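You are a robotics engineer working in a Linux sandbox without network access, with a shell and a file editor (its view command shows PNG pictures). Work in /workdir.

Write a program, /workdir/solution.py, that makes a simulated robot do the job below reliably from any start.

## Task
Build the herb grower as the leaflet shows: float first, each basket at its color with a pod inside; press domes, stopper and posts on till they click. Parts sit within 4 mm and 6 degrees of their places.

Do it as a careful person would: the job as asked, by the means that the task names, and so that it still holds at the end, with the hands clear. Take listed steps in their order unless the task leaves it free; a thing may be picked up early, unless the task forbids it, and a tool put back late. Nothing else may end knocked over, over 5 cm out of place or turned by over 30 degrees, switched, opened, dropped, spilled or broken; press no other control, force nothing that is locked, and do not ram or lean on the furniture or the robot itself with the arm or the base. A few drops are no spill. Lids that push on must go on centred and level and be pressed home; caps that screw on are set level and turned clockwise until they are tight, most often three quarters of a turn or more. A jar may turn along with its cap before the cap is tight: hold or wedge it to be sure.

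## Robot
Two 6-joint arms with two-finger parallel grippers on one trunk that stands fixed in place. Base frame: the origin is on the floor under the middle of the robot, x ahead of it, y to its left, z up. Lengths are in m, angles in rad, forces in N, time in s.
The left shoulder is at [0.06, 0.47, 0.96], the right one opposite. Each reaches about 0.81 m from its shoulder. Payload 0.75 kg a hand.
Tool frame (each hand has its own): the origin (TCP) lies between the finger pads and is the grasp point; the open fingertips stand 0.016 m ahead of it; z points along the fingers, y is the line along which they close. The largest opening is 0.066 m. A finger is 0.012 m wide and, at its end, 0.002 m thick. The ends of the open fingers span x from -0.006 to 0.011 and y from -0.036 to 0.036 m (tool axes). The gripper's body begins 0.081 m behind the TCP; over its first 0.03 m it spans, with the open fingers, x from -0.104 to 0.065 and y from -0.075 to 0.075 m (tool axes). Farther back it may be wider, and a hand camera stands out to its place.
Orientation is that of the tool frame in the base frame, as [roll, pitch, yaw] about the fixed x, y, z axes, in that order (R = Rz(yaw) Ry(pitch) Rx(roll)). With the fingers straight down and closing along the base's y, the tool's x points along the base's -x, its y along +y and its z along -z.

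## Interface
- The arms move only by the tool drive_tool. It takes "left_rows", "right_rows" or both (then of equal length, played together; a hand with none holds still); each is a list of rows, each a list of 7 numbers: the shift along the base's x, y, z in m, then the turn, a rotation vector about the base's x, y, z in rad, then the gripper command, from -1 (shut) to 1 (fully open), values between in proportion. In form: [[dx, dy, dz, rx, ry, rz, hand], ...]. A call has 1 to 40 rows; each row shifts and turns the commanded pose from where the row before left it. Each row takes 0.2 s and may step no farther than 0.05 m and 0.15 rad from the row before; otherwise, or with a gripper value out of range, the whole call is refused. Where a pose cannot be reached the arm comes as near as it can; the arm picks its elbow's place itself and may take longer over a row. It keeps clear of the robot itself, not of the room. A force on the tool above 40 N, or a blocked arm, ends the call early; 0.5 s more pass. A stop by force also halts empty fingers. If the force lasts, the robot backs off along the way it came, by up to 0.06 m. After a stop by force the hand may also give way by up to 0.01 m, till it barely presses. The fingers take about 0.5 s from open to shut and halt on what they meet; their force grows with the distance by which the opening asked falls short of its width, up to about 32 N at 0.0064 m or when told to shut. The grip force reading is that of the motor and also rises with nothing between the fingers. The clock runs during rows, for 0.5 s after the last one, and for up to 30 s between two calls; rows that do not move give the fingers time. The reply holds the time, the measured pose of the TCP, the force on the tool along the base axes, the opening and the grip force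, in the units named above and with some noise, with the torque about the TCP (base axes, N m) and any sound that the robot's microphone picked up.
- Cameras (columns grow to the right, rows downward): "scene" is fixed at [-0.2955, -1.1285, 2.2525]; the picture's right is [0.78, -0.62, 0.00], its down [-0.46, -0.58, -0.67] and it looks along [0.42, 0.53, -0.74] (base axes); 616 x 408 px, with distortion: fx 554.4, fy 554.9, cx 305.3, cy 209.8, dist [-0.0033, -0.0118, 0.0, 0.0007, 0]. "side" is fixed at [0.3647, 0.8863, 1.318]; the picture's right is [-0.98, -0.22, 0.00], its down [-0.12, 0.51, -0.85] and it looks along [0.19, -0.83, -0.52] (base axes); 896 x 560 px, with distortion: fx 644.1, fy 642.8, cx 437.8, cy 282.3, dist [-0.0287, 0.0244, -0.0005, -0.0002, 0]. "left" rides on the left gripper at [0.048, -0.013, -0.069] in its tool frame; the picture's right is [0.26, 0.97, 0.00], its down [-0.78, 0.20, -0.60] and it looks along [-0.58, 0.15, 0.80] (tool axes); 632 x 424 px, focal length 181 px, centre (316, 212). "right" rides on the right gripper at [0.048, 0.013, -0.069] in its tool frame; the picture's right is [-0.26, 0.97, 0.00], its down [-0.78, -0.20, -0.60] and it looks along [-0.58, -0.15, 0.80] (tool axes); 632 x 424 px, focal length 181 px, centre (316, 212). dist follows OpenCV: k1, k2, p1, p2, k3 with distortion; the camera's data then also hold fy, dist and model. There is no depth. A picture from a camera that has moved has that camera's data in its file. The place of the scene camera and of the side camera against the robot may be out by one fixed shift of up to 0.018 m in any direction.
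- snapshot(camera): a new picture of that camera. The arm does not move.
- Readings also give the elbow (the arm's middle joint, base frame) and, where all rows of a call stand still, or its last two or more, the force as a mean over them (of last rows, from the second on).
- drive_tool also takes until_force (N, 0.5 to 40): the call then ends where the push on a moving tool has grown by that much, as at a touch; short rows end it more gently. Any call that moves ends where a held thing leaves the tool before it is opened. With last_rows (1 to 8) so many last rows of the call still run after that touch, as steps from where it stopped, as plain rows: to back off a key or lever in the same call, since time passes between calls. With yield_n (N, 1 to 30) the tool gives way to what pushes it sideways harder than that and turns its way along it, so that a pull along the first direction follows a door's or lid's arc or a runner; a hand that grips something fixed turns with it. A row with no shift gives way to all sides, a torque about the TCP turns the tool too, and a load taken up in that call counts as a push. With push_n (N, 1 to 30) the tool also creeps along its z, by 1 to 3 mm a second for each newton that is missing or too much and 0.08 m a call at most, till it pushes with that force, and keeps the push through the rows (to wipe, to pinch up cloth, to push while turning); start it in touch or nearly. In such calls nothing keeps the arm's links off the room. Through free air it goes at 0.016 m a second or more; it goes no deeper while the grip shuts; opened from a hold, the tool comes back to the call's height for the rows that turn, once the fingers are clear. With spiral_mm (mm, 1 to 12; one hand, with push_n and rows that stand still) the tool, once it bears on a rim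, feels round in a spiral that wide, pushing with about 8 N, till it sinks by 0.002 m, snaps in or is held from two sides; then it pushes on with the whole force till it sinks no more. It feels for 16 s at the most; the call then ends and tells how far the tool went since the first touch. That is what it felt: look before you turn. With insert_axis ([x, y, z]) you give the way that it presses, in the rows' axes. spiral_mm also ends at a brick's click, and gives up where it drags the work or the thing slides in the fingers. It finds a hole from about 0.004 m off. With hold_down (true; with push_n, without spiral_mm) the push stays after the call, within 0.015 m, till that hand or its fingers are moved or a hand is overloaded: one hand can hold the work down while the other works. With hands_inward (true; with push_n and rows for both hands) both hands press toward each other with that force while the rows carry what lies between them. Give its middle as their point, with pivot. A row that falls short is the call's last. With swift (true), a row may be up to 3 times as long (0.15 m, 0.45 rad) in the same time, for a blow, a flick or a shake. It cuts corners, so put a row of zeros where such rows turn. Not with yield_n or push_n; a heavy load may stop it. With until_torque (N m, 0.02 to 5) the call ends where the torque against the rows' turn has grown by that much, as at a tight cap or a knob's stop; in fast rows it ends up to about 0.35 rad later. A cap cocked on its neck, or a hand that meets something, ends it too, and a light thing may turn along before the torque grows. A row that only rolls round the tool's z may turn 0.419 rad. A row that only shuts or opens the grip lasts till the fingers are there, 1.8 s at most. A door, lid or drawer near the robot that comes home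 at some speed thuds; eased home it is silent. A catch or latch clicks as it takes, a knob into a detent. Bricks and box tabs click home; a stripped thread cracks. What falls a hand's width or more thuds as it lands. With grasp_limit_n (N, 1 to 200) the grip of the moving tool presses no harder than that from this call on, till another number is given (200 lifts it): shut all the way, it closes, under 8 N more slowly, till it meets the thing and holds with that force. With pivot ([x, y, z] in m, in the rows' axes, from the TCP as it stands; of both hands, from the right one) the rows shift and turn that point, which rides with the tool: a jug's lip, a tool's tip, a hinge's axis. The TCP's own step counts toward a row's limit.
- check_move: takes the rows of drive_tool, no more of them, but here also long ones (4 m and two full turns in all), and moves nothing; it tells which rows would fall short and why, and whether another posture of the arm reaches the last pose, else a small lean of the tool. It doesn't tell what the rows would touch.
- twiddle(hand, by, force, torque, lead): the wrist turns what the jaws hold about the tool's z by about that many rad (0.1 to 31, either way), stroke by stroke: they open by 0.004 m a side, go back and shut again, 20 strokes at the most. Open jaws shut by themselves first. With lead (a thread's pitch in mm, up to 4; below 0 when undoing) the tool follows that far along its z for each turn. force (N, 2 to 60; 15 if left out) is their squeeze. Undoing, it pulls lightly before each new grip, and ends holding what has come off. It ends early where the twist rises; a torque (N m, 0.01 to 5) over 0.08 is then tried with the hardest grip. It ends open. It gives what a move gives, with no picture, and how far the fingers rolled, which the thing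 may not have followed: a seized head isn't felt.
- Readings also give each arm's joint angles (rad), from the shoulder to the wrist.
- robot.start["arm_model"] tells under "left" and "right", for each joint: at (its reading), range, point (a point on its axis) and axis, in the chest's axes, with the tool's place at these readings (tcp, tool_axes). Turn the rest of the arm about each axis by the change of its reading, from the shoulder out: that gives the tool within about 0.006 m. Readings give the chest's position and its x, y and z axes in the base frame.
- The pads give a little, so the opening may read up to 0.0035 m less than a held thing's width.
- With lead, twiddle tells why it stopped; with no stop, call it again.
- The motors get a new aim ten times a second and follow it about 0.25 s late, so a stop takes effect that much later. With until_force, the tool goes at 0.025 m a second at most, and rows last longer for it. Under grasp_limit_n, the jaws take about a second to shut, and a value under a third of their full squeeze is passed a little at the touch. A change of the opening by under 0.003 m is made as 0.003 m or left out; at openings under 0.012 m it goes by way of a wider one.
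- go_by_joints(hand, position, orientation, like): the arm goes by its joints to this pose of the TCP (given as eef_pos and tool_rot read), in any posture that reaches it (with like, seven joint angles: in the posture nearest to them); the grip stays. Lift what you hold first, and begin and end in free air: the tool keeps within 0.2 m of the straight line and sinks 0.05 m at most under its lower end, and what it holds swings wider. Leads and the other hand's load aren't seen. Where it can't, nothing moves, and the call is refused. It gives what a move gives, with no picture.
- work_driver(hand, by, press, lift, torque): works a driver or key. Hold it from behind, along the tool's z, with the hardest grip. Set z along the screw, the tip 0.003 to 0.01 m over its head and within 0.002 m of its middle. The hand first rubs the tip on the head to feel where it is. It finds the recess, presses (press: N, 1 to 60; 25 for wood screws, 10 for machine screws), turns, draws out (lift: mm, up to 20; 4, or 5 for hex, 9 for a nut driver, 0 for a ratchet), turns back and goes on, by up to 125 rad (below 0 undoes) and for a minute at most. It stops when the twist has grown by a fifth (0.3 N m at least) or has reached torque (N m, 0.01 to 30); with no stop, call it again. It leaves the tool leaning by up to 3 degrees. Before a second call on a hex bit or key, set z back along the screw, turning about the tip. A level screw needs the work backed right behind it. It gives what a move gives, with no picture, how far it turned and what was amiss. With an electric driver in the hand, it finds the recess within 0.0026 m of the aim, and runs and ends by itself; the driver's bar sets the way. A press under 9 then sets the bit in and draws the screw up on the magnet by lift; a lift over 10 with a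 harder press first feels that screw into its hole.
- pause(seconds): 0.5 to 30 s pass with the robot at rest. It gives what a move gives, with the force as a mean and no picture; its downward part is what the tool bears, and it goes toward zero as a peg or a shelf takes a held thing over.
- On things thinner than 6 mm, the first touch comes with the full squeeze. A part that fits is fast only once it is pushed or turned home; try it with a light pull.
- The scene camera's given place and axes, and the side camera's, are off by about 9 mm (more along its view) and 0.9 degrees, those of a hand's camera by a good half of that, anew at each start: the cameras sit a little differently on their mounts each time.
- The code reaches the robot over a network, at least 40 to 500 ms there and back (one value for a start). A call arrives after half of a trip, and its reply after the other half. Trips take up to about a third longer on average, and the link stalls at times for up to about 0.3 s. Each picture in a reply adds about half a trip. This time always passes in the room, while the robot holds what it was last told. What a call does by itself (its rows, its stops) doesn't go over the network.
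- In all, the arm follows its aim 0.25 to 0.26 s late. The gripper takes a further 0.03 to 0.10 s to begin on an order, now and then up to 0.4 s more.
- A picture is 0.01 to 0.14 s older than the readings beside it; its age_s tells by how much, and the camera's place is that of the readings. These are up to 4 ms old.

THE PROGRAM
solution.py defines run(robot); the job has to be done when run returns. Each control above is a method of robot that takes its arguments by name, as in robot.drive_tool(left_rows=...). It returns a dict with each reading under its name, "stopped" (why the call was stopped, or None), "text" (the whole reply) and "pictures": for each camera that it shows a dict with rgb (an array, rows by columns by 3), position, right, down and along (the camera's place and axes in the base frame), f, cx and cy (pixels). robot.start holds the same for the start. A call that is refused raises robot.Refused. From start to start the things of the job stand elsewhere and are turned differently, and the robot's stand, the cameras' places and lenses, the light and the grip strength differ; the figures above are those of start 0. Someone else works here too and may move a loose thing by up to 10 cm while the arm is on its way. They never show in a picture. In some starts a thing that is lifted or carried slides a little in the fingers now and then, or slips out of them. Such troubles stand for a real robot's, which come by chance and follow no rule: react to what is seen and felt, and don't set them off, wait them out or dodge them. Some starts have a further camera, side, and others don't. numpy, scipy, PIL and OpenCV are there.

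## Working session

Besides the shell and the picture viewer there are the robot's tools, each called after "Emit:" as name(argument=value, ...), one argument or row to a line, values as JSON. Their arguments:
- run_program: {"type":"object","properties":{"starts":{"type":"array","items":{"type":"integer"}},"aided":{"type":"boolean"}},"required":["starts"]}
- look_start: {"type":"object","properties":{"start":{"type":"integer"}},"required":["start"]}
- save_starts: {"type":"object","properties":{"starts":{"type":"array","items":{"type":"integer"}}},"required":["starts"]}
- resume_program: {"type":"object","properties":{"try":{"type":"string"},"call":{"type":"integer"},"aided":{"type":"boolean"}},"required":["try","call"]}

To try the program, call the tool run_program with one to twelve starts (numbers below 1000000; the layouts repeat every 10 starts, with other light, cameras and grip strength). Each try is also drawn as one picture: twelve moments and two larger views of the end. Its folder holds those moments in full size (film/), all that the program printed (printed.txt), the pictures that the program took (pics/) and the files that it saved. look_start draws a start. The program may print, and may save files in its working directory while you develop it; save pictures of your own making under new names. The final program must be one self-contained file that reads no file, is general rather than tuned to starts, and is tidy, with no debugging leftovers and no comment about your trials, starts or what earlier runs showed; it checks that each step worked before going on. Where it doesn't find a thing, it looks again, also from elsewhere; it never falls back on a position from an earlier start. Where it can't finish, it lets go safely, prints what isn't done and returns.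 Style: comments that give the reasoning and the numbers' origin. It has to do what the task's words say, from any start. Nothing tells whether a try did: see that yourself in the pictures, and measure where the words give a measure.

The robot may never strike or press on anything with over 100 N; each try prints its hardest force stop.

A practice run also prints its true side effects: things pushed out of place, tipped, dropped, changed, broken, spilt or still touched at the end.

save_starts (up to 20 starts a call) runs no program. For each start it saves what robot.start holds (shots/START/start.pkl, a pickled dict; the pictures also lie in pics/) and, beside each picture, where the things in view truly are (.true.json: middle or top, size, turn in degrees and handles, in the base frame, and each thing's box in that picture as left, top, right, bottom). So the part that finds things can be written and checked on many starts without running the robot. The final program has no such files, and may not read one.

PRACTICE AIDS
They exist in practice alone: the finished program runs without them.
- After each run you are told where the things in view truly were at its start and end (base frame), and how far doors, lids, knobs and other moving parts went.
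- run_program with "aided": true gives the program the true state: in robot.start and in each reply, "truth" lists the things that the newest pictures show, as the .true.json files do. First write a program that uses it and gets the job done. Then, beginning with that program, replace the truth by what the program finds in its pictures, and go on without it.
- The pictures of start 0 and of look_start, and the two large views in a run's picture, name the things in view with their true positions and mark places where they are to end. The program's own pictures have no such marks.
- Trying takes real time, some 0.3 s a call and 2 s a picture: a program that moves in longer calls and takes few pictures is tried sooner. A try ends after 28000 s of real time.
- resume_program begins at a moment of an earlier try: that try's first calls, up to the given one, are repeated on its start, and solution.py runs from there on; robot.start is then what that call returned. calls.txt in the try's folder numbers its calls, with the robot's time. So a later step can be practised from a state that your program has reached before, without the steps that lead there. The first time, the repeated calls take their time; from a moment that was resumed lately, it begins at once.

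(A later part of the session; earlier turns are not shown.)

```bash
cd /workdir && cat src/a_head.py src/b_arm.py
```

```text
"""Builds the herb grower: float, deck, baskets, pods, domes, stopper, posts and lamp bar.

Lengths are in metres and angles in radians; a pose is a 4 x 4 matrix in the base frame.
"""
import itertools

import cv2
import numpy as np
from scipy.sparse import coo_matrix
from scipy.sparse.csgraph import connected_components
from scipy.spatial import ConvexHull
from scipy.spatial.transform import Rotation

MM = 1e-3
DEG = np.pi / 180
UP = np.array([0.0, 0.0, 1.0])


class Trouble(Exception):
    """A step that did not work; the caller looks again and tries once more."""


# ---------------------------------------------------------------- geometry

def turn(axis, angle):
    """Rotation matrices about axis 0, 1 or 2, for an angle or an array of angles."""
    angle = np.asarray(angle, float)
    i, j = (axis + 1) % 3, (axis + 2) % 3
    R = np.zeros(angle.shape + (3, 3))
    R[..., axis, axis] = 1
    R[..., i, i] = R[..., j, j] = np.cos(angle)
    R[..., j, i] = np.sin(angle)
    R[..., i, j] = -R[..., j, i]
    return R


def pose(position=(0, 0, 0), R=np.eye(3)):
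    position, R = np.asarray(position, float), np.asarray(R, float)
    T = np.zeros(np.broadcast_shapes(position.shape[:-1], R.shape[:-2]) + (4, 4))
    T[..., :3, :3], T[..., :3, 3], T[..., 3, 3] = R, position, 1
    return T


def inverse(T):
    R = np.swapaxes(T[..., :3, :3], -1, -2)
    return pose(-(R @ T[..., :3, 3:])[..., 0], R)


def carry(T, points):
    """Points of a frame (n x 3) in the axes that its pose, or each of its poses, is given in."""
    return np.asarray(points, float) @ np.swapaxes(T[..., :3, :3], -1, -2) + T[..., None, :3, 3]


def place(T, point):
    return T[..., :3, :3] @ np.asarray(point, float) + T[..., :3, 3]


def shifted(T, shift):
    return pose(T[..., :3, 3] + shift, T[..., :3, :3])


def spin(vector):
    return Rotation.from_rotvec(vector).as_matrix()


def spin_of(R):
    return Rotation.from_matrix(R).as_rotvec()


def nudged(T, step):
    """The pose shifted by step[:3] and turned about its own origin by step[3:]."""
    return pose(T[..., :3, 3] + step[..., :3], spin(step[..., 3:]) @ T[..., :3, :3])


def gap(A, B):
    """The step that takes pose A to pose B."""
    R = B[..., :3, :3] @ np.swapaxes(A[..., :3, :3], -1, -2)
    return np.concatenate([B[..., :3, 3] - A[..., :3, 3], spin_of(R)], -1)


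def norm(v):
    return np.linalg.norm(v, axis=-1)


def unit(v):
    return v / np.maximum(norm(v), 1e-12)[..., None]


def heading_of(T):
    return np.arctan2(T[1, 0], T[0, 0])


def lean_of(T):
    """Angle between a frame's z and the vertical."""
    return np.arccos(np.clip(T[2, 2], -1, 1))


def tool_axes(heading, tilt):
    """Fingers down, closing level, with the camera looking toward the heading. A positive tilt
    swings the fingers forward, which lowers the camera and lengthens the reach."""
    return turn(2, heading) @ turn(1, np.pi - np.asarray(tilt))




# ---------------------------------------------------------------- the arms

# Link lengths as in robot.start["arm_model"]: upper arm (with its sideways kink), forearm, hand.
UPPER_ARM = np.array([0.0595, 0.0, 0.300])
FOREARM, HAND = 0.300, 0.1997
# The model's joint ranges less a margin. The elbow stays bent and the wrist kinked, because a
# straight one turns a millimetre of command into a large swing of the joints.
JOINT_RANGE = np.array([[-2.0, 2.0], [-1.7, 1.222], [0.50, 2.9], [-1.5, 1.5], [0.22, 2.12], [-2.97, 2.97]])
# The joints are position servos with dry friction. Their stiffness is in N m/rad; the rest is from
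# moving them to and fro in free air: the lead (rad) by which a command must run ahead before a joint
# follows, and how that lead and the joint's sag grow with each N m of the arm's own weight.
STIFFNESS = np.array([43.0, 200.0, 230.0, 10.4, 37.0, 10.4])
LEAD = np.array([2.6, 4.3, 7.7, 2.2, 2.8, 3.0]) * 1e-3
LEAD_PER_TORQUE = np.array([0, 1.25, 0, 0, 0, 0]) * 1e-3
SAG_PER_TORQUE = np.array([0, 2.6, 2.0, 7.0, 5.0, 0]) * 1e-3
FULL_OPENING = 0.066


class Arm:
    """One arm. All poses and joint angles that pass in and out of this class are the true ones,
    that is the readings corrected by the calibration."""

    def __init__(self, robot, name):
        self.robot, self.name = robot, name
        self.side = s = 1 if name == "left" else -1
        self.stated_shoulder = np.add(robot.start["arm_model"][name]["point"][1], robot.start["chest position"])
        self.stated_mount = pose([0.04775, -0.01266 * s, -0.06938], Rotation.from_matrix(np.transpose(
            [[0.2561 * s, 0.9666, 0], [-0.7761, 0.2056 * s, -0.5962], [-0.5763, 0.1528 * s, 0.8028]])).as_matrix())
        # What the calibration finds, and how large it may be by the robot's description: six joint
        # offsets, the shift and turn of the camera on the hand, the shift of the shoulder.
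        self.errors = np.zeros(15)
        self.doubt = np.diag([0.015] * 3 + [0.04, 0.03, 0.07] + [7 * MM] * 3 + [0.5 * DEG] * 3 + [2.5 * MM] * 3)
        self.camera_shifts = []
        self.white = None                       # what its camera makes of white
        self.grip = 1.0
        # The thing in the hand, its pose in the tool frame, and the grasp that took it.
        self.held, self.hold, self.grasp = None, None, None
        self.take_reading(robot.start)
        self.lose_command()

    # -- kinematics

    @property
    def shoulder(self):
        return self.stated_shoulder + self.errors[12:]

    def links(self, q):
        """Tool pose, and a point on and the direction of each joint's axis."""
        q = np.asarray(q, float)
        s = -self.side              # the left arm is the right one's mirror image
        waist = turn(2, s * q[..., 0])
        upper = waist @ turn(1, q[..., 1])
        fore = upper @ turn(1, q[..., 2])
        rolled = fore @ turn(2, s * q[..., 3])
        hand = rolled @ turn(1, q[..., 4]) @ turn(2, s * q[..., 5])
        elbow = self.shoulder + upper @ UPPER_ARM
        wrist = elbow + FOREARM * fore[..., 2]
        shoulder = np.broadcast_to(self.shoulder, wrist.shape)
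        points = np.stack([shoulder, shoulder, elbow, wrist, wrist, wrist], -2)
        axes = np.stack([s * waist[..., 2], waist[..., 1], waist[..., 1],
                         s * fore[..., 2], rolled[..., 1], s * hand[..., 2]], -2)
        return pose(wrist + HAND * hand[..., 2], hand), points, axes

    def fk(self, q):
        return self.links(q)[0]

    def ik(self, T):
        """Joint angles for tool poses, elbow up; beyond reach the elbow comes out straight."""
        s = -self.side
        wrist = T[..., :3, 3] - HAND * T[..., :3, 2] - self.shoulder
        upper, kink = norm(UPPER_ARM), np.arctan2(UPPER_ARM[0], UPPER_ARM[2])
        bend = np.arccos(np.clip(((wrist ** 2).sum(-1) - upper ** 2 - FOREARM ** 2) / (2 * upper * FOREARM), -1, 1))
        azimuth = np.arctan2(wrist[..., 1], wrist[..., 0])
        lift = (np.arctan2(norm(wrist[..., :2]), wrist[..., 2])
                - np.arctan2(FOREARM * np.sin(bend), upper + FOREARM * np.cos(bend)))
        M = np.swapaxes(turn(2, azimuth) @ turn(1, lift + bend), -1, -2) @ T[..., :3, :3]
        return np.stack([s * azimuth, lift - kink, bend + kink, s * np.arctan2(M[..., 1, 2], M[..., 0, 2]),
                         np.arccos(np.clip(M[..., 2, 2], -1, 1)), s * np.arctan2(M[..., 2, 1], -M[..., 2, 0])], -1)

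    def slack(self, q):
        """How far joint angles stay inside their ranges; below 0 they are out of reach."""
        read = q - self.errors[:6]
        return np.minimum(read - JOINT_RANGE[:, 0], JOINT_RANGE[:, 1] - read).min(-1)

    def camera_at(self, read, errors):
        """The hand camera's pose at these joint readings if the arm had these errors."""
        T = self.fk(read + errors[..., :6]) @ nudged(self.stated_mount, errors[..., 6:12])
        return shifted(T, errors[..., 12:] - self.errors[12:])

    def give(self, q, force, at=(0, 0, 0)):
        """How far the joints yield to a force on a point of the tool frame."""
        T, points, axes = self.links(q)
        return (np.cross(place(T, at)[..., None, :] - points, force) * axes).sum(-1) / STIFFNESS

    def rest(self, q):
        """How far beyond its command each joint comes to rest, and by how much more or less through friction."""
        T, points, axes = self.links(q)
        elbow, wrist = points[..., 2, :], points[..., 3, :]
        torque = 0
        for joint, middle, weight in ((1, (self.shoulder + elbow) / 2, 7.8), (2, (elbow + wrist) / 2, 7.8),
                                      (5, place(T, [0, 0, -0.11]), 8.8)):
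            moment = (np.cross(middle[..., None, :] - points, -weight * UP) * axes).sum(-1)
            torque = torque + moment * (np.arange(6) <= joint)
        load = self.give(q, -self.held.shape.weight * UP) if self.held else 0
        return SAG_PER_TORQUE * torque + load, LEAD + LEAD_PER_TORQUE * np.abs(torque)

    # -- readings

    def take_reading(self, reply):
        self.reply = reply
        # The position reading is finer than the joints', the joints' turn finer than the angles'.
        joints = np.delete(reply[self.name + "_joint angles"], 2)
        self.read = self.ik(pose(reply[self.name + "_eef_pos"] + self.errors[12:], self.fk(joints)[:3, :3]))
        self.opening = reply[self.name + "_grip_width"]
        if self.held:
            self.held.pose = self.tool @ self.hold

    @property
    def q(self):
        return self.read + self.errors[:6]

    @property
    def tool(self):
        return self.fk(self.q)

    @property
    def tcp(self):
        return self.tool[:3, 3]

    def look(self):
        picture = self.robot.snapshot(camera=self.name)["pictures"][self.name]
        axes = Rotation.from_matrix(np.transpose([picture["right"], picture["down"], picture["along"]])).as_matrix()
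        stated = pose(picture["position"], axes) @ inverse(self.stated_mount)
        # The camera's stated place is the freshest reading there is, but for a fixed shift.
        self.camera_shifts.append(stated[:3, 3] - self.reply[self.name + "_eef_pos"])
        return View(self, picture, self.ik(shifted(stated, self.errors[12:] - np.median(self.camera_shifts, 0))))

    # -- commands

    def lose_command(self):
        """Rows count from the robot's last command, which it does not tell. At first and after a
        stop it is only known to be near the tool; the next moves show where."""
        self.command = self.read - self.rest(self.read)[0]
        self.command_variance = 20.0            # in units of one move's own scatter, squared
        self.drag = np.zeros(6)                 # which way each joint was last pulled, -1 to 1

    def send(self, commands, grip=None, **options):
        """Plays joint commands, one a row, with a new grip from the second row on. Returns the text
        of what ended the call early, if anything."""
        poses = [self.fk(self.command)]
        for T in self.fk(commands):
            last = poses[-1]
            step = gap(last, T)
            pieces = int(max(norm(step[:3]) / 0.048, norm(step[3:]) / 0.145)) + 1
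            poses += [nudged(last, step * k / pieces) for k in range(1, pieces + 1)]
        poses = np.array(poses)
        rows = np.c_[gap(poses[:-1], poses[1:]).round(7), np.full(len(poses) - 1, self.grip)]
        if grip is not None:
            rows[1:, 6] = self.grip = grip
        self.command, self.heard = commands[-1], ""
        for part in np.array_split(rows, (len(rows) + 39) // 40):
            reply = self.robot.drive_tool(**{self.name + "_rows": part.tolist()}, **options)
            self.take_reading(reply)
            self.heard += reply["text"]
            if reply["stopped"] or "out of reach" in reply["text"]:
                self.lose_command()
                return reply["stopped"] or "out of reach"
        return None

    def paced(self, start, path, pace):
        """A path cut into rows of pace metres, easing in and out."""
        path = np.vstack([start, path])
        steps = gap(self.fk(path[:-1]), self.fk(path[1:]))
        length = np.r_[0, np.cumsum(np.maximum(norm(steps[:, :3]), 0.33 * norm(steps[:, 3:])) + 1e-9)]
        marks = [0.0]
        while marks[-1] < length[-1]:
            done = marks[-1]
            marks.append(done + min(pace, 5 * MM + 1.2 * done, 2 * MM + 0.55 * (length[-1] - done)))
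        return np.transpose([np.interp(marks[1:], length, angles) for angles in path.T])

    def follow(self, *paths, pace=0.03, free=True, push=0):
        """Runs along paths of joint angles, each joint's command leading by its friction. In free air
        the place where the arm comes to rest corrects the idea of where the command lies. push adds
        to the last commands, to press."""
        rows = self.q[None]
        for path in paths:
            rows = np.vstack([rows, self.paced(rows[-1], path, pace)])
        rows = rows - self.errors[:6]
        # A joint turns round only for more than 1 mrad, which is about the noise of its reading.
        drags, turning = [], rows[0]
        for row in rows[1:]:
            moved = (np.abs(row - turning) > 1e-3) | ((row - turning) * self.drag > 0) & (np.abs(self.drag) == 1)
            self.drag = np.where(moved, np.sign(row - turning), self.drag)
            turning = np.where(moved, row, turning)
            drags.append(self.drag)
        sag, lead = self.rest(rows[1:])
        commands = rows[1:] - sag + lead * np.array(drags) + push * np.linspace(0, 1, len(rows))[1:, None]
        start = self.read
        stop = self.send(np.vstack([commands, commands[-1]]))
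        if free and not stop:
            # Only a joint that did move tells where its command is; one that stuck only bounds it.
            miss = self.read - rows[-1]
            slid = ((self.read - start) * self.drag > 1.5e-3) | (miss * self.drag < 0)
            beyond = miss - np.clip(miss, lead[-1] * (self.drag - 1), lead[-1] * (self.drag + 1))
            gain = self.command_variance / (self.command_variance + 1)
            self.command = self.command + gain * np.where(slid, miss, beyond)
            self.command_variance = gain + 0.04
        return stop

    def line(self, target, start=None):
        """Joint angles along the straight way to a tool pose."""
        start = self.tool if start is None else start
        step = gap(start, target)
        count = int(max(norm(step[:3]) / 0.005, norm(step[3:]) / 0.03)) + 1
        return self.ik(nudged(start, step * np.linspace(0, 1, count + 1)[1:, None]))

    def swing(self, q, start=None):
        """Joint angles along the way that turns each joint evenly."""
        start = self.q if start is None else start
        return np.linspace(start, q, int(np.abs(q - start).max() / 0.025) + 2)[1:]

    def settle(self, target, within=1.0 * MM, tries=3):
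        """Corrects the last millimetres to a pose in free air. Each move scatters by 0.7 mm."""
        for _ in range(tries):
            miss = gap(self.tool, target)
            if norm(miss[:2]) < within and abs(miss[2]) < 2 * within and norm(miss[3:]) < 12 * within:
                break
            self.follow(self.line(target), pace=0.008)

    def press(self, target, force, at):
        """Goes to a pose and bears down there with a force, at a point of the tool frame. The joints'
        commands run ahead by just what that force bends them, so that nothing pushes sideways."""
        return self.follow(self.line(target), pace=1 * MM, free=False, push=self.give(self.q, -force * UP, at))

    def ease(self, grip=None, **options):
        """Takes the joints' commands back to where friction alone holds the arm still."""
        self.drag = np.zeros(6)
        return self.send(np.tile(self.read - self.rest(self.read)[0], (4, 1)), grip, **options)

    def set_opening(self, width):
        self.ease(float(np.clip(2 * width / FULL_OPENING - 1, -1, 1)))

    def shut(self, force):
        self.ease(-1.0, grasp_limit_n=force)
```

```bash
cd /workdir && cat src/c_shape.py src/c_parts.py src/c_view.py
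```

```text
# ---------------------------------------------------------------- shapes (given in mm)

def rounded(length, width, corner, x=0, y=0):
    """Outline of a rectangle with round corners."""
    angle = (np.linspace(0, 90, 7) + 90 * np.arange(4)[:, None]) * DEG
    middles = np.array([[1, 1], [-1, 1], [-1, -1], [1, -1]]) * (np.array([length, width]) / 2 - corner) + [x, y]
    return (middles[:, None] + corner * np.stack([np.cos(angle), np.sin(angle)], -1)).reshape(-1, 2)


def circle(diameter, x=0, y=0):
    return rounded(diameter, diameter, diameter / 2, x, y)


def ring(outer, inner, foot, top):
    """Profile of a tube, from its diameters and heights."""
    return [(inner / 2, foot), (outer / 2, foot), (outer / 2, top), (inner / 2, top)]


def along_outline(outline, count=None):
    """Evenly spaced points on a closed outline, and its direction at each."""
    closed = np.vstack([outline, outline[:1]]).astype(float)
    length = np.r_[0, np.cumsum(norm(np.diff(closed, axis=0)) + 1e-9)]
    count = count or int(length[-1] / np.clip(length[-1] / 36, 2, 8))
    marks = (np.arange(count) + 0.5) * length[-1] / count
    side = np.searchsorted(length, marks) - 1
    return np.transpose([np.interp(marks, length, c) for c in closed.T]), unit(np.diff(closed, axis=0))[side]


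def lines_at(outline, height):
    """An outline as sharp edges: rows of a point (m) and the edge's direction there."""
    points, directions = along_outline(outline)
    return np.c_[points * MM, np.full(len(points), height * MM), directions, np.zeros(len(points))]


class Section:
    """Signed distances (m, below 0 inside) to a plane figure: an outline with holes."""

    def __init__(self, outlines):
        corners = np.vstack(outlines)
        self.cell = 0.25 if np.ptp(corners, axis=0).min() < 60 else 0.5
        self.low = corners.min(0) - 20
        self.size = ((corners.max(0) + 20 - self.low) / self.cell).astype(int)
        inside = np.zeros(self.size[::-1], np.uint8)
        cv2.fillPoly(inside, [np.int32(np.round((o - self.low) / self.cell)) for o in outlines], 1)
        self.table = self.cell * (cv2.distanceTransform(1 - inside, cv2.DIST_L2, 5) + 0.5 * inside
                                  - cv2.distanceTransform(inside, cv2.DIST_L2, 5))

    def __call__(self, u, v):
        u, v = (u / MM - self.low[0]) / self.cell + 0.5, (v / MM - self.low[1]) / self.cell + 0.5
        i, j = np.clip(u, 0, self.size[0] - 1), np.clip(v, 0, self.size[1] - 1)
        beyond = np.hypot(u - i, v - j)
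        return MM * (self.table[j.astype(int), i.astype(int)] + 0.7 * self.cell * beyond)


class Turned:
    """A profile of (radius, height), listed outward and up, turned about an upright axis."""

    def __init__(self, profile, x=0, y=0):
        profile = np.array(profile, float)
        self.axis = np.array([x, y, 0]) * MM
        self.section = Section([np.where(profile[:, :1] == 0, profile - [15, 0], profile)])
        sides = unit(np.roll(profile, -1, 0) - profile)
        sharp = ((sides * np.roll(sides, 1, 0)).sum(1) < 0.85) & (profile[:, 0] > 0)
        self.lines = np.vstack([lines_at(circle(2 * r, x, y), z) for r, z in profile[sharp]])
        points, directions = along_outline(profile, 60)
        self.walls = np.c_[points * MM, directions][(directions[:, 1] > 0.2) & (points[:, 0] > 0)]
        self.box = np.array([[-1, -1, 0], [1, 1, 0]]) * profile[:, 0].max() + [x, y, 0]
        self.box[:, 2] = profile[:, 1].min(), profile[:, 1].max()

    def distance(self, p):
        return self.section(np.hypot(p[..., 0] - self.axis[0], p[..., 1] - self.axis[1]), p[..., 2])

    def limbs(self, eye):
        """Where sight lines from the eye graze the round wall."""
        r, z, outward, upward = self.walls.T
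        x, y, height = eye - self.axis
        cosine = (r + outward / upward * (height - z)) / max(np.hypot(x, y), 1e-6)
        rows = []
        for side in (1, -1):
            angle = np.arctan2(y, x) + side * np.arccos(np.clip(cosine, -1, 1))
            c, s = np.cos(angle), np.sin(angle)
            points = np.c_[r * c, r * s, z] + self.axis
            rows.append(np.c_[points, unit(np.cross(np.c_[upward * c, upward * s, -outward], points - eye))])
        return np.vstack(rows)[np.tile(np.abs(cosine) < 1, 2)]


class Slab:
    """An outline with holes, raised between two heights."""

    def __init__(self, foot, top, *outlines):
        self.foot, self.top, self.section = foot * MM, top * MM, Section(outlines)
        self.lines = np.vstack([lines_at(outline, top) for outline in outlines] + [lines_at(outlines[0], foot)])
        self.box = np.array([[*outlines[0].min(0), foot], [*outlines[0].max(0), top]])

    def distance(self, p):
        flat, high = self.section(p[..., 0], p[..., 1]), np.maximum(p[..., 2] - self.top, self.foot - p[..., 2])
        return np.hypot(np.maximum(flat, 0), np.maximum(high, 0)) + np.minimum(np.maximum(flat, high), 0)

    def limbs(self, eye):
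        return np.zeros((0, 6))


class Grasp:
    """The tool's pose in a thing's frame, the thing's width there, how far the fingers open beforehand,
    and how much the planner shuns it."""

    def __init__(self, T, width, opening, cost=0.0):
        self.pose, self.width, self.opening, self.cost = T, width, opening, cost


def pinch(point, heading, tilt, depth, width, play=11, cost=0.0):
    """A grasp whose fingertips (16 mm ahead of the TCP) go by a depth beyond a point of the thing."""
    R = tool_axes(heading * DEG, tilt * DEG)
    return Grasp(pose((point - R @ [1, 0, 16 - depth]) * MM, R), width * MM, (width + play) * MM, cost)


def round_grasps(low, width, *girths):
    """Grasps at all angles to a round thing's axis. From its top end the corners of the fingertips
    (11 mm apart) come down to the height low; at the edge of the reach they may also stop short.
    From its side or foot they take it at one of the girths, each a height and a diameter."""
    grasps = []
    for tilt, short in [(tilt, 0) for tilt in range(-60, 61, 10)] + [(35, 0), (45, 0), (45, 6), (50, 6), (55, 6)]:
        across, along = abs(np.sin(tilt * DEG)), np.cos(tilt * DEG)
        height = low + (6 * along + 5.5) * across
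        grasps.append(pinch([0, 0, height], 0, tilt, 6 * across - short, width, cost=short / 8))
    return grasps + [pinch([0, 0, height], 0, side * tilt, 5, diameter, cost=0.2)
                     for height, diameter in girths for tilt in range(75, 151, 15) for side in (1, -1)]


class Shape:
    """A part's solids and the lines printed on it. Its origin is the middle of its foot. rests lists
    the ways it may be found: by how many degrees it leans, and how high its support usually is."""

    def __init__(self, *solids, marks=(), hidden=(), clear=False, weight=0.1, rests=((0, 0),), grasps=(), squeeze=200):
        self.solids, self.clear, self.weight = solids + tuple(hidden), clear, weight
        self.grasps, self.squeeze = list(grasps), squeeze
        self.shown, self.rests = solids, [(lean * DEG, height * MM) for lean, height in rests]
        self.round = len(solids) == 1 and isinstance(solids[0], Turned)
        self.lines = np.vstack([solid.lines for solid in solids] + list(marks))
        corners = np.vstack([solid.box for solid in self.solids]) * MM
        self.box = np.array([corners.min(0), corners.max(0)])
        self.middle, self.height = self.box.mean(0), self.box[1, 2]
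        self.radius = norm(self.box[1] - self.middle)
        # Points all over it, some 8 mm apart, to tell what it would touch.
        points = np.vstack([self.lines[:, :3]] + [solid.limbs(np.array([*eye, 0]))[:, :3]
                                                   for solid in solids for eye in ((1, 0), (0, 1))])
        self.skin = points[np.unique(np.round(points / (8 * MM)), axis=0, return_index=True)[1]]

    def distance(self, points):
        return np.min([solid.distance(points) for solid in self.solids], axis=0)

    def edges(self, eye):
        return np.vstack([self.lines] + [solid.limbs(eye) for solid in self.shown])

    def resting(self, spot, lean=0.0, yaw=0.0):
        """Its pose with its middle over a spot of a level surface, leaning toward the yaw."""
        R = turn(2, yaw) @ turn(1, lean)
        lowest = (self.lines[:, :3] @ turn(1, lean)[2]).min() if lean else 0
        return pose(spot - R @ self.middle * [1, 1, 0] - lowest * UP, R)


class Thing:
    def __init__(self, name, shape, paints=(), T=None):
        self.name, self.shape, self.paints, self.pose = name, shape, paints, T
        self.views = []         # close pictures of it where it is now

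    def at(self, T):
        return Thing(self.name, self.shape, self.paints, T)

    @property
    def middle(self):
        return place(self.pose, self.shape.middle)

    def distance(self, points, beyond=0.02):
        """Signed distances of points from the thing; for those farther off, just a bound."""
        local = (points - self.pose[:3, 3]) @ self.pose[:3, :3]
        distance = np.maximum(self.shape.box[0] - local, local - self.shape.box[1]).max(-1)
        near = distance < beyond
        if near.any():
            distance[near] = self.shape.distance(local[near])
        return distance


# The kit and its two trays, as measured in close pictures. Weights are in N. Most feet have a
# 2 mm chamfer, so the lowest edge that shows lies that much above the support.
EAR_X, EAR_TOP, RIM, FLOOR, PLATE = 141, 40, 66, 6, 8
FLANGE, COLLAR, POST_PIN, POST_SHOULDER, PLUG = 43, 46, 18, 158, 8.5
STEM_HOLE, FILL_HOLE = (103, 22), (103, -22)
BASKET_HOLES = [(x, 8) for x in (-100, -48, 4, 56)]
LABELS = [(x, -34) for x, _ in BASKET_HOLES]
RACK_HOLES = [(x, -92) for x in (-114, -38, 38, 114)]
SOCKETS = [(-50, -105), (50, -105)]
TROUGH = Shape(Slab(2, RIM, rounded(260, 110, 11), rounded(249, 99, 6)),
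               Turned(ring(35.5, 30, FLOOR, 40), *STEM_HOLE),
               *[Turned(ring(26, 10, 2, EAR_TOP), x) for x in (-EAR_X, EAR_X)],
               hidden=[Slab(0, FLOOR, rounded(256, 106, 9))],
               grasps=[pinch([x, y, RIM - 10], heading + flip, tilt, 10, 5.5, 24)
                       for x, y, heading in [(x, y, 0) for x in range(-100, 101, 25) for y in (-52.2, 52.2)]
                       + [(x, y, 90) for x in (-127.2, 127.2) for y in (-27, 27)]
                       for flip in (0, 180) for tilt in range(-40, 41, 10)])
# The deck is wider than the hand, so a finger goes into each of two neighbouring holes.
DECK = Shape(Slab(2, PLATE, rounded(260, 110, 11), circle(10.5, *STEM_HOLE), circle(23, *FILL_HOLE),
                  *[circle(34, *hole) for hole in BASKET_HOLES]),
             marks=[lines_at(rounded(45.5, 25.5, 0.1, *label), PLATE) for label in LABELS], weight=1.2, rests=[(0, 20)],
             grasps=[pinch([x + 26, y, 4], heading, tilt, 9, 21, 17, ((x + 26) / 80) ** 2)
                     for x, y in BASKET_HOLES[:3] for heading in (-90, 90) for tilt in range(-40, 41, 10)])
LAMP = Shape(Slab(2, 14, rounded(310, 40, 11), circle(9.6, -EAR_X), circle(9.6, EAR_X)), weight=1.2, rests=[(0, 20)],
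             grasps=[pinch([x, 0, 7], heading, tilt, 10, 40, 16, (x / 60) ** 2)
                     for x in range(-60, 61, 20) for heading in (0, 180) for tilt in range(-40, 41, 10)])
BASKET = Shape(Turned([(0, 0), (11.1, 0.7), (15.6, FLANGE), (21.4, FLANGE), (21.4, COLLAR), (17.4, COLLAR), (17.4, 58),
                       (14.2, 58), (13.3, FLANGE), (9, 3), (0, 3)]), rests=[(0, 8), (76, 2), (180, 2)],
               grasps=round_grasps(COLLAR + 1.5, 34.8, (FLANGE + 1.5, 42.8), (12, 26)), squeeze=12)
POD = Shape(Turned([(0, 0), (6.5, 0), (8.4, 2), (12.4, 46.5), (0, 47)]), marks=[lines_at(circle(6), 47.5)],
            rests=[(0, 6), (85, 4), (180, 4)], grasps=round_grasps(35, 24.5, (38, 24.5), (14, 20)), squeeze=6)
DOME = Shape(Turned([(0, 0), (20.1, 0)] + [(20.2 * np.cos(a), 13 + 20.2 * np.sin(a)) for a in np.arange(0, 90, 10) * DEG]
                    + [(0, 33.2)]), marks=[lines_at(circle(35.2), 0)], clear=True, rests=[(0, 6), (180, 4)],
             grasps=round_grasps(3, 40.2), squeeze=12)
FLOAT = Shape(Turned([(0, 0), (11.5, 0), (13.5, 2), (13.5, 20.5), (3.7, 22.5), (3.7, 84), (0, 84)]), rests=[(0, 6), (90, 2)],
              grasps=round_grasps(66, 7.4, (45, 7.4), (11, 27)), squeeze=15)
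STOPPER = Shape(Turned([(0, 0), (9.8, 0), (11.7, 2), (11.7, PLUG), (14.7, PLUG), (14.7, 21), (0, 22)]),
                rests=[(0, 4), (90, 2), (180, 4)], grasps=round_grasps(PLUG + 2, 29.4, (14, 29.4)))
POST = Shape(Turned([(0, 0), (4.8, 0), (4.8, POST_PIN), (7.4, POST_PIN), (7.4, POST_SHOULDER), (4.2, POST_SHOULDER),
                     (4.2, 172.5), (2.5, 174.5), (0, 174.5)]), weight=0.5, rests=[(0, 6), (90, 2)],
             grasps=round_grasps(110, 14.8, (100, 14.8)))
LEAFLET = Shape(Slab(-2, 0, rounded(306, 422, 0.1, 153)))       # it stands at 61 degrees
SMALL_TRAY = Shape(Slab(0, 8, rounded(330, 250, 14)),
                   Slab(50, 54, rounded(310, 52, 0.1, 0, -92), *[circle(34, *hole) for hole in RACK_HOLES]),
                   *[Turned(ring(32, 21, 8, 22), x, -22) for x, _ in RACK_HOLES],
                   hidden=[Slab(8, 50, rounded(6, 52, 0.1, x, -92)) for x in (-152, 152)])
LARGE_TRAY = Shape(Slab(0, 8, rounded(330, 250, 14)), *[Turned(ring(23, 11, 8, 25.5), *socket) for socket in SOCKETS],
                   hidden=[Slab(8, 20, rounded(8, 180, 0.1, x, 20)) for x in (-107, 107)])


# ---------------------------------------------------------------- pictures

# The corners of a finger that outline it for the hand's camera: tool x, y beyond the pad, tool z.
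FINGER = np.array([(x, y, 17) for x in (-5.5, 7.5) for y in (-0.7, 3)]
                  + [(-28, -0.7, -40), (29, -0.7, -40), (17, 21, -40), (-28, -0.7, -68), (29, -0.7, -66), (20, 30, -60)]) * MM

# Colours as measured in pictures, against the camera's white: the logarithms of red/green, of
# blue/green and of the brightness, then how far each varies with the shading.
PAINTS = {"white": (0.0, -0.01, -0.15, 0.035, 0.035, 0.2), "grey": (-0.015, 0.045, -0.72, 0.03, 0.03, 0.3),
          "clear": (-0.09, 0.04, -0.5, 0.03, 0.03, 0.2), "table": (0.155, -0.135, -1.0, 0.045, 0.045, 0.25),
          "peat": (0.28, -0.22, -1.4, 0.05, 0.05, 0.35), "bamboo": (0.14, -0.34, -0.31, 0.05, 0.07, 0.15),
          "cork": (0.27, -0.38, -0.7, 0.06, 0.07, 0.3), "orange": (0.68, -0.65, -1.06, 0.15, 0.15, 0.3),
          "green": (-0.48, -0.62, -1.4, 0.18, 0.25, 0.6), "purple": (0.3, 0.65, -1.25, 0.13, 0.22, 0.6),
          "yellow": (0.22, -0.9, -0.9, 0.11, 0.25, 0.55), "red": (1.0, -0.03, -1.45, 0.33, 0.12, 0.6),
          "blue": (-0.42, 0.45, -1.15, 0.12, 0.12, 0.55), "other": (0.0, 0.0, -1.5, 0.6, 0.6, 1.2)}


def hue_of(rgb):
    shade = np.log(np.asarray(rgb, np.float32) + 8)
    return shade @ np.float32([[1, 0, 1 / 3], [-1, -1, 1 / 3], [0, 1, 1 / 3]])


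class View:
    """A hand camera's picture, with the joint readings that it was taken at."""

    def __init__(self, arm, picture, read):
        self.arm, self.read, self.opening = arm, read, arm.opening
        self.rgb = np.ascontiguousarray(picture["rgb"][..., :3])
        self.f, self.centre = picture["f"], np.array([picture["cx"], picture["cy"]]) - 0.5
        # On a log scale a step counts the same in light and shade. Colour counts double, as the
        # clear domes differ from the tray in little else.
        shade = np.log(self.rgb.astype(np.float32) + 30)
        self.tone = 2 * shade - shade.mean(-1, keepdims=True)
        self.labels = self.labelled = None
        self.update()

    def update(self):
        self.tool = self.arm.fk(self.read + self.arm.errors[:6])
        self.camera = self.arm.camera_at(self.read, self.arm.errors)
        self.eye = self.camera[:3, 3]
        self.clear = np.zeros(self.rgb.shape[:2], np.uint8)
        self.clear[2:-2, 2:-2] = 1
        for side in (1, -1):
            corners = (FINGER + [0, self.opening / 2, 0]) * [1, side, 1]
            pixels = np.clip(self.project(carry(self.tool, corners))[0], -2e4, 2e4)
            cv2.fillConvexPoly(self.clear, cv2.convexHull(np.int32(pixels)), 0)

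    def shows(self, paints):
        """Whether each pixel's likeliest paint is one of these."""
        if self.labelled is not self.arm.white:
            hue = hue_of(cv2.GaussianBlur(self.rgb, (3, 3), 0)) - self.arm.white
            costs = [cv2.transform(np.square(hue - np.float32(p[:3])), 0.5 / np.square([p[3:]])) + np.float32(np.log(p[3:]).sum())
                     for p in PAINTS.values()]
            self.labels, self.labelled = np.argmin(costs, 0).astype(np.uint8), self.arm.white
            self.labels[(self.rgb.min(-1) > 215) & (self.rgb.max(-1) > 250)] = list(PAINTS).index("white")
        return np.isin(list(PAINTS), paints)[self.labels]

    def project(self, points):
        """Pixels and depths of points."""
        local = (points - self.eye) @ self.camera[:3, :3]
        depth = np.maximum(local[..., 2], 1e-6)
        return self.centre + self.f * local[..., :2] / depth[..., None], depth

    def rays(self, pixels):
        flat = (np.asarray(pixels, float) - self.centre) / self.f
        return unit(np.concatenate([flat, np.ones_like(flat[..., :1])], -1) @ self.camera[:3, :3].T)

    def at(self, image, pixels):
        """An image's nearest values at pixels; those outside it take the border's."""
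        column = np.clip(pixels[..., 0] + 0.5, 0, image.shape[1] - 1).astype(int)
        return image[np.clip(pixels[..., 1] + 0.5, 0, image.shape[0] - 1).astype(int), column]

    def unhidden(self, points, things):
        """Which points no thing stands in front of."""
        steps = np.r_[np.arange(1, 30, 2), np.arange(30, 160, 4)] * MM
        toward = self.eye - points
        walk = points[:, None] + np.minimum(steps, norm(toward)[:, None])[..., None] * unit(toward)[:, None]
        seen = np.ones(len(points), bool)
        for thing in things:
            if not thing.shape.clear and len(points):
                # Most things are nowhere near the sight lines.
                off = norm(np.cross(thing.middle - points, unit(toward)))
                near = seen & (off < thing.shape.radius)
                if near.any():
                    seen[near] = thing.distance(walk[near], 0).min(1) > -0.3 * MM
        return seen

    def edges(self, thing, others):
        """The thing's edges that this picture can show: their points, and the normals of the planes
        through them and the eye."""
        rows = thing.shape.edges(place(inverse(thing.pose), self.eye))
        points = carry(thing.pose, rows[:, :3])
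        planes = np.cross(rows[:, 3:] @ thing.pose[:3, :3].T, unit(points - self.eye))
        pixels, depth = self.project(points)
        keep = (self.at(self.clear, pixels) > 0) & (depth > 0.03) & (norm(planes) > 0.2)
        keep[keep] = self.unhidden(points[keep], [thing] + [other for other in others if other is not thing])
        return points[keep], unit(planes[keep])

    def steps_near(self, points, planes, reach):
        """Looks across each edge for a step in the picture, about reach pixels to either side.
        Returns how far off it is (pixels), how sure it is (0 to 1), and pixels per metre there."""
        pixels, depth = self.project(points)
        across = (planes @ self.camera[:3, :3])[:, :2]
        scale, across = self.f / depth / norm(across), unit(across)
        offsets = np.arange(-int(4 * reach + 4), int(4 * reach + 5)) / 2
        line = pixels[:, None] + offsets[:, None] * across[:, None]
        beside = (across[:, ::-1] * [1, -1])[:, None]
        tone = sum(cv2.remap(self.tone, np.float32(line + k * beside), None, cv2.INTER_LINEAR) for k in (-1, 0, 1)) / 3
        step = norm(tone[:, 3:] - tone[:, :-3]) * (self.at(self.clear, line[:, 3:]) & self.at(self.clear, line[:, :-3]))
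        before, here, after, offsets = step[:, :-2], step[:, 1:-1], step[:, 2:], offsets[2:-3] + 0.25
        # Grain makes steps of about 0.03; from 0.1 on a step is surely an edge.
        sure = ((here > before) & (here >= after) & (before > 0) & (after > 0)) * here ** 2 / (here ** 2 + 0.07 ** 2)
        best = (sure * here ** 0.3 * np.exp(-0.5 * (offsets / reach) ** 2)).argmax(1)
        before, here, after, sure = (a[np.arange(len(best)), best] for a in (before, here, after, sure))
        return offsets[best] + 0.25 * (after - before) / np.maximum(2 * here - before - after, 1e-6) * (sure > 0), sure, scale
```

```bash
cd /workdir && cat src/d_calib.py src/e_fit.py src/e_find.py
```

```text
# ---------------------------------------------------------------- calibration

def features(view):
    """Rays (camera axes) and descriptors of a picture's corners, leaving out the black fingers."""
    grey = cv2.cvtColor(view.rgb, cv2.COLOR_RGB2GRAY)
    fingers = cv2.morphologyEx((grey < 28).astype(np.uint8), cv2.MORPH_OPEN, np.ones((7, 7)))
    sift = cv2.SIFT_create(1500, contrastThreshold=0.015, enable_precise_upscale=True)
    points, looks = sift.detectAndCompute(grey, 1 - cv2.dilate(fingers, np.ones((15, 15))))
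    if len(points) < 20:
        return np.zeros((0, 3)), np.zeros((0, 128))
    flat = (np.array([p.pt for p in points]) - view.centre) / view.f
    return np.c_[flat, np.ones(len(flat))], np.sqrt(looks / looks.sum(1, keepdims=True))


def tracks_of(views):
    """Corners that are seen in several pictures: each sighting's picture, corner number and ray."""
    found = [features(view) for view in views]
    first = np.cumsum([0] + [len(rays) for rays, _ in found])
    links = []
    for i, j in itertools.combinations(range(len(views)), 2):
        (rays_i, looks_i), (rays_j, looks_j) = found[i], found[j]
        if min(len(rays_i), len(rays_j)) == 0 or views[i].camera[:3, 2] @ views[j].camera[:3, 2] < 0.3:
            continue
        alike = looks_i @ looks_j.T
        second, best = np.sqrt(np.maximum(2 - 2 * np.partition(alike, -2, 1)[:, -2:], 0)).T
        match = alike.argmax(1)
        mine = np.flatnonzero((best < 0.75 * second) & (alike.argmax(0)[match] == np.arange(len(match))))
        if len(mine) >= 12:
            _, agree = cv2.findEssentialMat(rays_i[mine, :2], rays_j[match[mine], :2], np.eye(3),
                                            cv2.USAC_MAGSAC, 0.999, 0.8 / views[i].f)
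            if agree is not None and agree.sum() >= 12:
                mine = mine[agree.ravel() > 0]
                links.append(np.c_[first[i] + mine, first[j] + match[mine]])
    if not links:
        raise Trouble("the pictures have nothing in common")
    links = np.vstack(links)
    graph = coo_matrix((np.ones(len(links)), links.T), shape=(first[-1],) * 2)
    corner = connected_components(graph, directed=False)[1]
    picture = np.repeat(np.arange(len(views)), np.diff(first))
    pictures_each = np.bincount(np.unique(np.c_[corner, picture], axis=0)[:, 0])
    keep = ((pictures_each == np.bincount(corner)) & (pictures_each >= 2))[corner]
    return picture[keep], np.unique(corner[keep], return_inverse=True)[1], np.vstack([r for r, _ in found])[keep]


def calibrate(arms, views):
    """Finds each arm's errors from what the pictures have in common
    (a bundle adjustment). Returns the corners' places and their typical misfit in pixels."""
    picture, corner, rays = tracks_of(views)
    count, f = corner.max() + 1, views[0].f
    reads = np.array([view.read for view in views])

    def cameras(x):
        T = np.zeros((len(views), 4, 4))
        for arm, own in zip(arms, x.reshape(-1, 15)):
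            mine = np.array([view.arm is arm for view in views])
            T[mine] = arm.camera_at(reads[mine], arm.errors + arm.doubt @ own)
        return T[picture]

    def summed(values):
        total = np.zeros((count,) + values.shape[1:])
        np.add.at(total, corner, values)
        return total

    def misfit(T, places):
        local = ((places[corner] - T[:, :3, 3])[:, None] @ T[:, :3, :3])[:, 0]
        return f * (local[:, :2] / np.maximum(local[:, 2:], 0.02) - rays[:, :2]), local[:, 2]

    x, weight = np.zeros(15 * len(arms)), np.ones(len(picture))
    for trust in np.geomspace(10, 0.35, 14):        # pixels; beyond it a sighting counts less and less
        T = cameras(x)
        along = unit((T[:, :3, :3] @ rays[..., None])[..., 0])
        across, depth = np.eye(3) - along[:, :, None] * along[:, None, :], np.ones(len(picture))
        for _ in range(2):                          # where the rays meet, near ones counting more
            A = across * ((weight + 1e-6) / np.maximum(depth, 0.05) ** 2)[:, None, None]
            places = np.linalg.solve(summed(A) + 1e-9 * np.eye(3), summed(A @ T[:, :3, 3:]))[..., 0]
            error, depth = misfit(T, places)
        usable = summed(1.0 * ((depth < 0.06) | (depth > 5)))[corner] == 0
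        weight = usable / (1 + (norm(error) / trust) ** 2) ** 2
        w = np.sqrt(weight)[:, None, None] / trust
        by_x = w * np.stack([misfit(cameras(x + d), places)[0] - error for d in 1e-4 * np.eye(len(x))], -1) / 1e-4
        by_place = w * np.stack([misfit(T, places + d)[0] - error for d in 1e-6 * np.eye(3)], -1) / 1e-6
        # The corners' own places are eliminated from the equations (Schur complement).
        J = np.concatenate([by_x, w * error[..., None]], -1)
        mixed = summed(by_place.transpose(0, 2, 1) @ J)
        own = np.linalg.solve(summed(by_place.transpose(0, 2, 1) @ by_place) + 1e-3 * np.eye(3), mixed)
        H = np.einsum("nai,naj->ij", J, J) - np.einsum("nai,naj->ij", mixed, own)
        x = x - np.linalg.solve(H[:-1, :-1] + np.eye(len(x)), H[:-1, -1] + x)
    # A quarter of the formal certainty is kept, since sightings share their errors.
    left = np.linalg.inv(H[:-1, :-1] / 4 + np.eye(len(x)))
    for k, arm in enumerate(arms):
        own = slice(15 * k, 15 * k + 15)
        arm.errors, arm.doubt = arm.errors + arm.doubt @ x[own], arm.doubt @ np.linalg.cholesky(left[own, own])
    for view in views:
        view.update()
    sure = (summed(1.0 * (weight > 0.2)) >= 3) & (summed(1.0 * (weight < 0.02)) == 0)
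    return places[sure], np.median(norm(error[usable]))


# ---------------------------------------------------------------- fitting shapes to pictures

def fit(things, views, spreads, others=(), reaches=(4, 3, 2, 1.5, 1, 1), arms=()):
    """Moves things till their edges lie on the pictures' steps. A thing's spread says how far it may
    be from where it was: a 6 x 6 matrix whose columns are such steps. The calibration of the given
    arms is refined along with them. Returns each thing's share of edges that were found."""
    starts = [thing.pose for thing in things]
    size = 6 * len(things) + 15 * len(arms)
    x = np.zeros(size)                      # in units of the spreads
    errors = [arm.errors for arm in arms]
    for reach in reaches:
        H, g, found = np.eye(size), x.copy(), np.zeros((len(things), 2))
        for view in views:
            by_camera = np.zeros((6, size))
            if view.arm in arms:
                first = 6 * len(things) + 15 * arms.index(view.arm)
                moved = view.arm.camera_at(view.read, view.arm.errors + 1e-3 * view.arm.doubt.T)
                by_camera[:, first:first + 15] = gap(view.camera, moved).T / 1e-3
            for k, thing in enumerate(things):
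                points, planes = view.edges(thing, [*things, *others])
                if len(points) < 5:
                    continue
                # A step of reach beyond the first is a pixel, or 1.5 mm where that is more.
                wide = 1 + (reach - 1) * np.clip(1.5 * MM * view.f / np.median(view.project(points)[1]), 1, 4)
                off, sure, scale = view.steps_near(points, planes, wide)
                J = -np.c_[planes, np.cross(points - view.eye, planes)] @ by_camera
                J[:, 6 * k:6 * k + 6] = np.c_[planes, np.cross(points - starts[k][:3, 3], planes)] @ spreads[k]
                J *= scale[:, None]
                # Edge points share their errors: those less than 4 pixels apart count as one, and
                # a picture as a whole is good to about half a millimetre.
                crowd = np.minimum(1, scale * 2.5 * MM / 4)
                weight = crowd * sure / (1 + (off / (0.6 * wide)) ** 2) / (0.5 ** 2 + (0.4 * MM * scale) ** 2)
                H += J.T @ (weight[:, None] * J)
                g -= J.T @ (weight * off)
                found[k] += (crowd * sure * (np.abs(off) < 0.8 + 0.4 * MM * scale)).sum(), crowd.sum()
        x -= np.linalg.solve(H, g)
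        for k, thing in enumerate(things):
            thing.pose = nudged(starts[k], spreads[k] @ x[6 * k:6 * k + 6])
        for arm, before, own in zip(arms, errors, x[6 * len(things):].reshape(-1, 15)):
            arm.errors = before + arm.doubt @ own
        for view in views if arms else ():
            view.update()
    return found[:, 0] / (found[:, 1] + 5)


# ---------------------------------------------------------------- finding things

CELL = 3 * MM


def white_of(views):
    """What a camera makes of white: the brightest 3 % of its pixels show the trough, lamp or leaflet.
    The cast is taken from those that are not overexposed."""
    def brightest(colours):
        return hue_of(np.median(colours[colours.min(1) >= np.percentile(colours.min(1), 97)], 0))

    colours = np.vstack([view.rgb[view.clear > 0][::7] for view in views])
    return np.append(brightest(colours[colours.max(1) < 245])[:2], brightest(colours)[2])


def votes(views, paints, points):
    """For each point, the share of the pictures that show one of the paints there; near ones count more."""
    agree, total = 0, 0.3
    for view in views:
        pixels, depth = view.project(points)
        weight = view.at(view.clear, pixels) * (depth > 0.03) * 0.3 / np.maximum(norm(points - view.eye), 0.2)
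        agree, total = agree + weight * view.at(view.shows(paints), pixels), total + weight
    return agree / total


def grid(low, high, z, cell=CELL):
    x, y = np.meshgrid(np.arange(low[0], high[0], cell), np.arange(low[1], high[1], cell), indexing="ij")
    return np.stack([x, y, 0 * x + z], -1)


def stencil(thing, z):
    """A level cut through a thing: above 0 within its outline, below 0 in a band around it."""
    half = CELL * np.ceil(thing.shape.radius / CELL + 5)
    solid = thing.distance(grid((-half, -half), (half + CELL / 2,) * 2, z)) < 1 * MM
    inside = np.zeros(solid.shape, np.uint8)
    cv2.drawContours(inside, cv2.findContours(np.uint8(solid), cv2.RETR_EXTERNAL, cv2.CHAIN_APPROX_NONE)[0], -1, 1, -1)
    away = cv2.distanceTransform(1 - inside, cv2.DIST_L2, 5)
    band = (away > 1) & (away < 5.5)
    return np.float32(inside / max(inside.sum(), 1) - band / max(band.sum(), 1))


def guesses(thing, views, table, low, high, places):
    """Poses at which the thing's outline holds much of its paint and little lies around it."""
    shape, ways, scores = thing.shape, [], []
    for lean, support in shape.rests:
        model = thing.at(shape.resting((table + support) * UP, lean))
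        if shape.round:
            heights = table + support + np.ptp(carry(model.pose, shape.skin)[:, 2]) * np.array([0.3, 0.6, 0.88])
        else:
            heights = table + support + np.array([1 * MM, shape.solids[0].top - 1 * MM])
        layers = [(np.float32(votes(views, thing.paints, grid(low, high, z))), stencil(model, z)) for z in heights]
        for yaw in np.arange(0, 360, 4 if not shape.round else 15 if np.sin(lean) > 0.1 else 360):
            score = 0
            for share, cut in layers:
                turned = cv2.warpAffine(cut, cv2.getRotationMatrix2D((len(cut) // 2,) * 2, float(yaw), 1), cut.shape)
                score = score + cv2.filter2D(share, -1, turned, borderType=cv2.BORDER_CONSTANT) / len(layers)
            ways.append(shape.resting((table + support) * UP, lean, yaw * DEG))
            scores.append(score)
    scores, spots, ways, found = np.array(scores), grid(low, high, table), np.array(ways), []
    best = scores.max(0)
    for _ in range(places):
        if best.max() < 0.05:
            break
        near = norm(spots - spots[np.unravel_index(best.argmax(), best.shape)]) < 0.7 * min(shape.radius, 0.045)
        best[near] = 0
        here = scores[:, near]
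        way, spot = np.unravel_index(np.argsort(-here, axis=None)[:3000], here.shape)
        poses = shifted(ways[way], spots[near][spot] - table * UP)
        merit = here[way, spot] - shape.round * overhang(thing, poses, views)
        # Paint tells poorly which end is which, so several ways of lying there are kept.
        for _ in range(6 if shape.round else 2):
            if np.isfinite(merit.max()):
                found.append(poses[merit.argmax()])
                axis = 2 if shape.round else 0
                merit[poses[:, :3, axis] @ found[-1][:3, axis] > np.cos(25 * DEG if shape.round else 1.5)] = -np.inf
    return found


def overhang(thing, poses, views):
    """How far the thing would stick out of its paint at each pose, in mm on average. Only the table's
    paint is surely behind it; any other may be something in front, and counts half."""
    points = carry(poses, thing.shape.skin[::len(thing.shape.skin) // 50 + 1])
    near, total = showing(thing.at(poses[0]), views)[:8], 0
    for view in near:
        pixels, depth = view.project(points)
        away = cv2.distanceTransform(np.uint8(~view.shows(thing.paints)), cv2.DIST_L2, 3)
        off = np.minimum(view.at(away, pixels) * depth / view.f / MM, 5) * view.at(view.clear, pixels)
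        total += (off * (0.5 + 0.5 * view.at(view.shows(["table"]), pixels))).mean(1) / len(near)
    return total


def spread(thing, shift, height, lean, yaw):
    """How far a thing may be off (mm and degrees), turning about its middle."""
    S = np.diag([shift * MM, shift * MM, height * MM, lean * DEG, lean * DEG, yaw * DEG])
    S[:3, 3:] = np.cross(S[3:, 3:].T, thing.pose[:3, 3] - thing.middle).T
    return S


def likeness(thing, views, others):
    """How well the thing's outline and the patch of its paint overlap in the pictures, 0 to 1."""
    if not thing.paints:
        return 0.3              # bare metal mirrors its surroundings; its edges alone have to tell
    radius = thing.shape.radius
    across, depths = np.linspace(-1.15, 1.15, 15) * radius, np.arange(-radius, radius, 3 * MM)
    both, either = 0, 5
    for view in views:
        sight = unit(thing.middle - view.eye)
        u = unit(np.cross(sight, view.camera[:3, 1] + view.camera[:3, 0]))
        points = (thing.middle + across[:, None, None] * u + across[:, None] * np.cross(sight, u)).reshape(-1, 3)
        pixels, depth = view.project(points)
        seen = (view.at(view.clear, pixels) > 0) & (depth > 0.03)
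        if seen.any():
            walk = points[seen, None] + depths[:, None] * unit(points[seen] - view.eye)[:, None]
            solid = thing.distance(walk, 0) < 0
            covered, painted = solid.any(1), view.at(view.shows(thing.paints), pixels[seen])
            first = np.where(covered[:, None], walk[np.arange(len(walk)), solid.argmax(1)], points[seen])
            counts = view.unhidden(first, others)
            both, either = both + (covered & painted)[counts].sum(), either + (covered | painted)[counts].sum()
    return both / either


def showing(thing, views):
    """The pictures that show a good part of the thing, the nearest first."""
    points = carry(thing.pose, thing.shape.skin)
    views = [view for view in views if view.at(view.clear, view.project(points)[0]).mean() > 0.3]
    return sorted(views, key=lambda view: norm(view.eye - thing.middle))


def ranked(thing, poses, views, others):
    """The thing fitted from each of the poses, as (score, edges, paint, thing), the best first."""
    trials = []
    for T in poses:
        trial = thing.at(T)
        lying = trial.shape.round and 0.5 < lean_of(T) < 2.6
        loose = spread(trial, 5, 4, 4, 10) if lying else spread(trial, 6, 6, 3 if trial.shape.round else 0.5, 3)
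        near = showing(trial, views)[:12]
        reaches = (4, 3, 2, 1.5, 1) if trial.shape.round else (6, 5, 4, 4, 3, 2, 1.5, 1)
        edges, paint = fit([trial], near, [loose], others, reaches)[0], likeness(trial, near, others)
        skin = carry(trial.pose, trial.shape.skin) + 4 * MM * UP          # clear of what it stands on
        if not any((other.distance(skin) < -2 * MM).mean() > 0.15
                   or other.shape is trial.shape and norm(other.middle - trial.middle) < 14 * MM for other in others):
            trials.append((edges * (paint + 0.2), edges, paint, trial))
    return sorted(trials, key=lambda trial: -trial[0])


def leaflet_guesses(views, table):
    """Poses of the leaning card at which it is white just inside its foot and sides, and not just outside."""
    x, y, yaw = (a.ravel() for a in np.meshgrid(np.arange(0.6, 1, 0.012), np.arange(-0.3, 0.45, 0.024), np.arange(-42, 43, 6) * DEG))
    poses = pose(np.c_[x, y, 0 * x + table], turn(2, yaw) @ turn(1, -61 * DEG))
    rim = [[(inward, y, 0) for y in np.linspace(-180, 180, 9)]
           + [(x, side * (211 - inward), 0) for x in (40, 110, 180) for side in (1, -1)] for inward in (12, -12)]
    inside, outside = (votes(views, ["white"], carry(poses, np.array(points) * MM)).mean(1) for points in rim)
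    return poses[np.argsort(outside - inside)[:3]]
```

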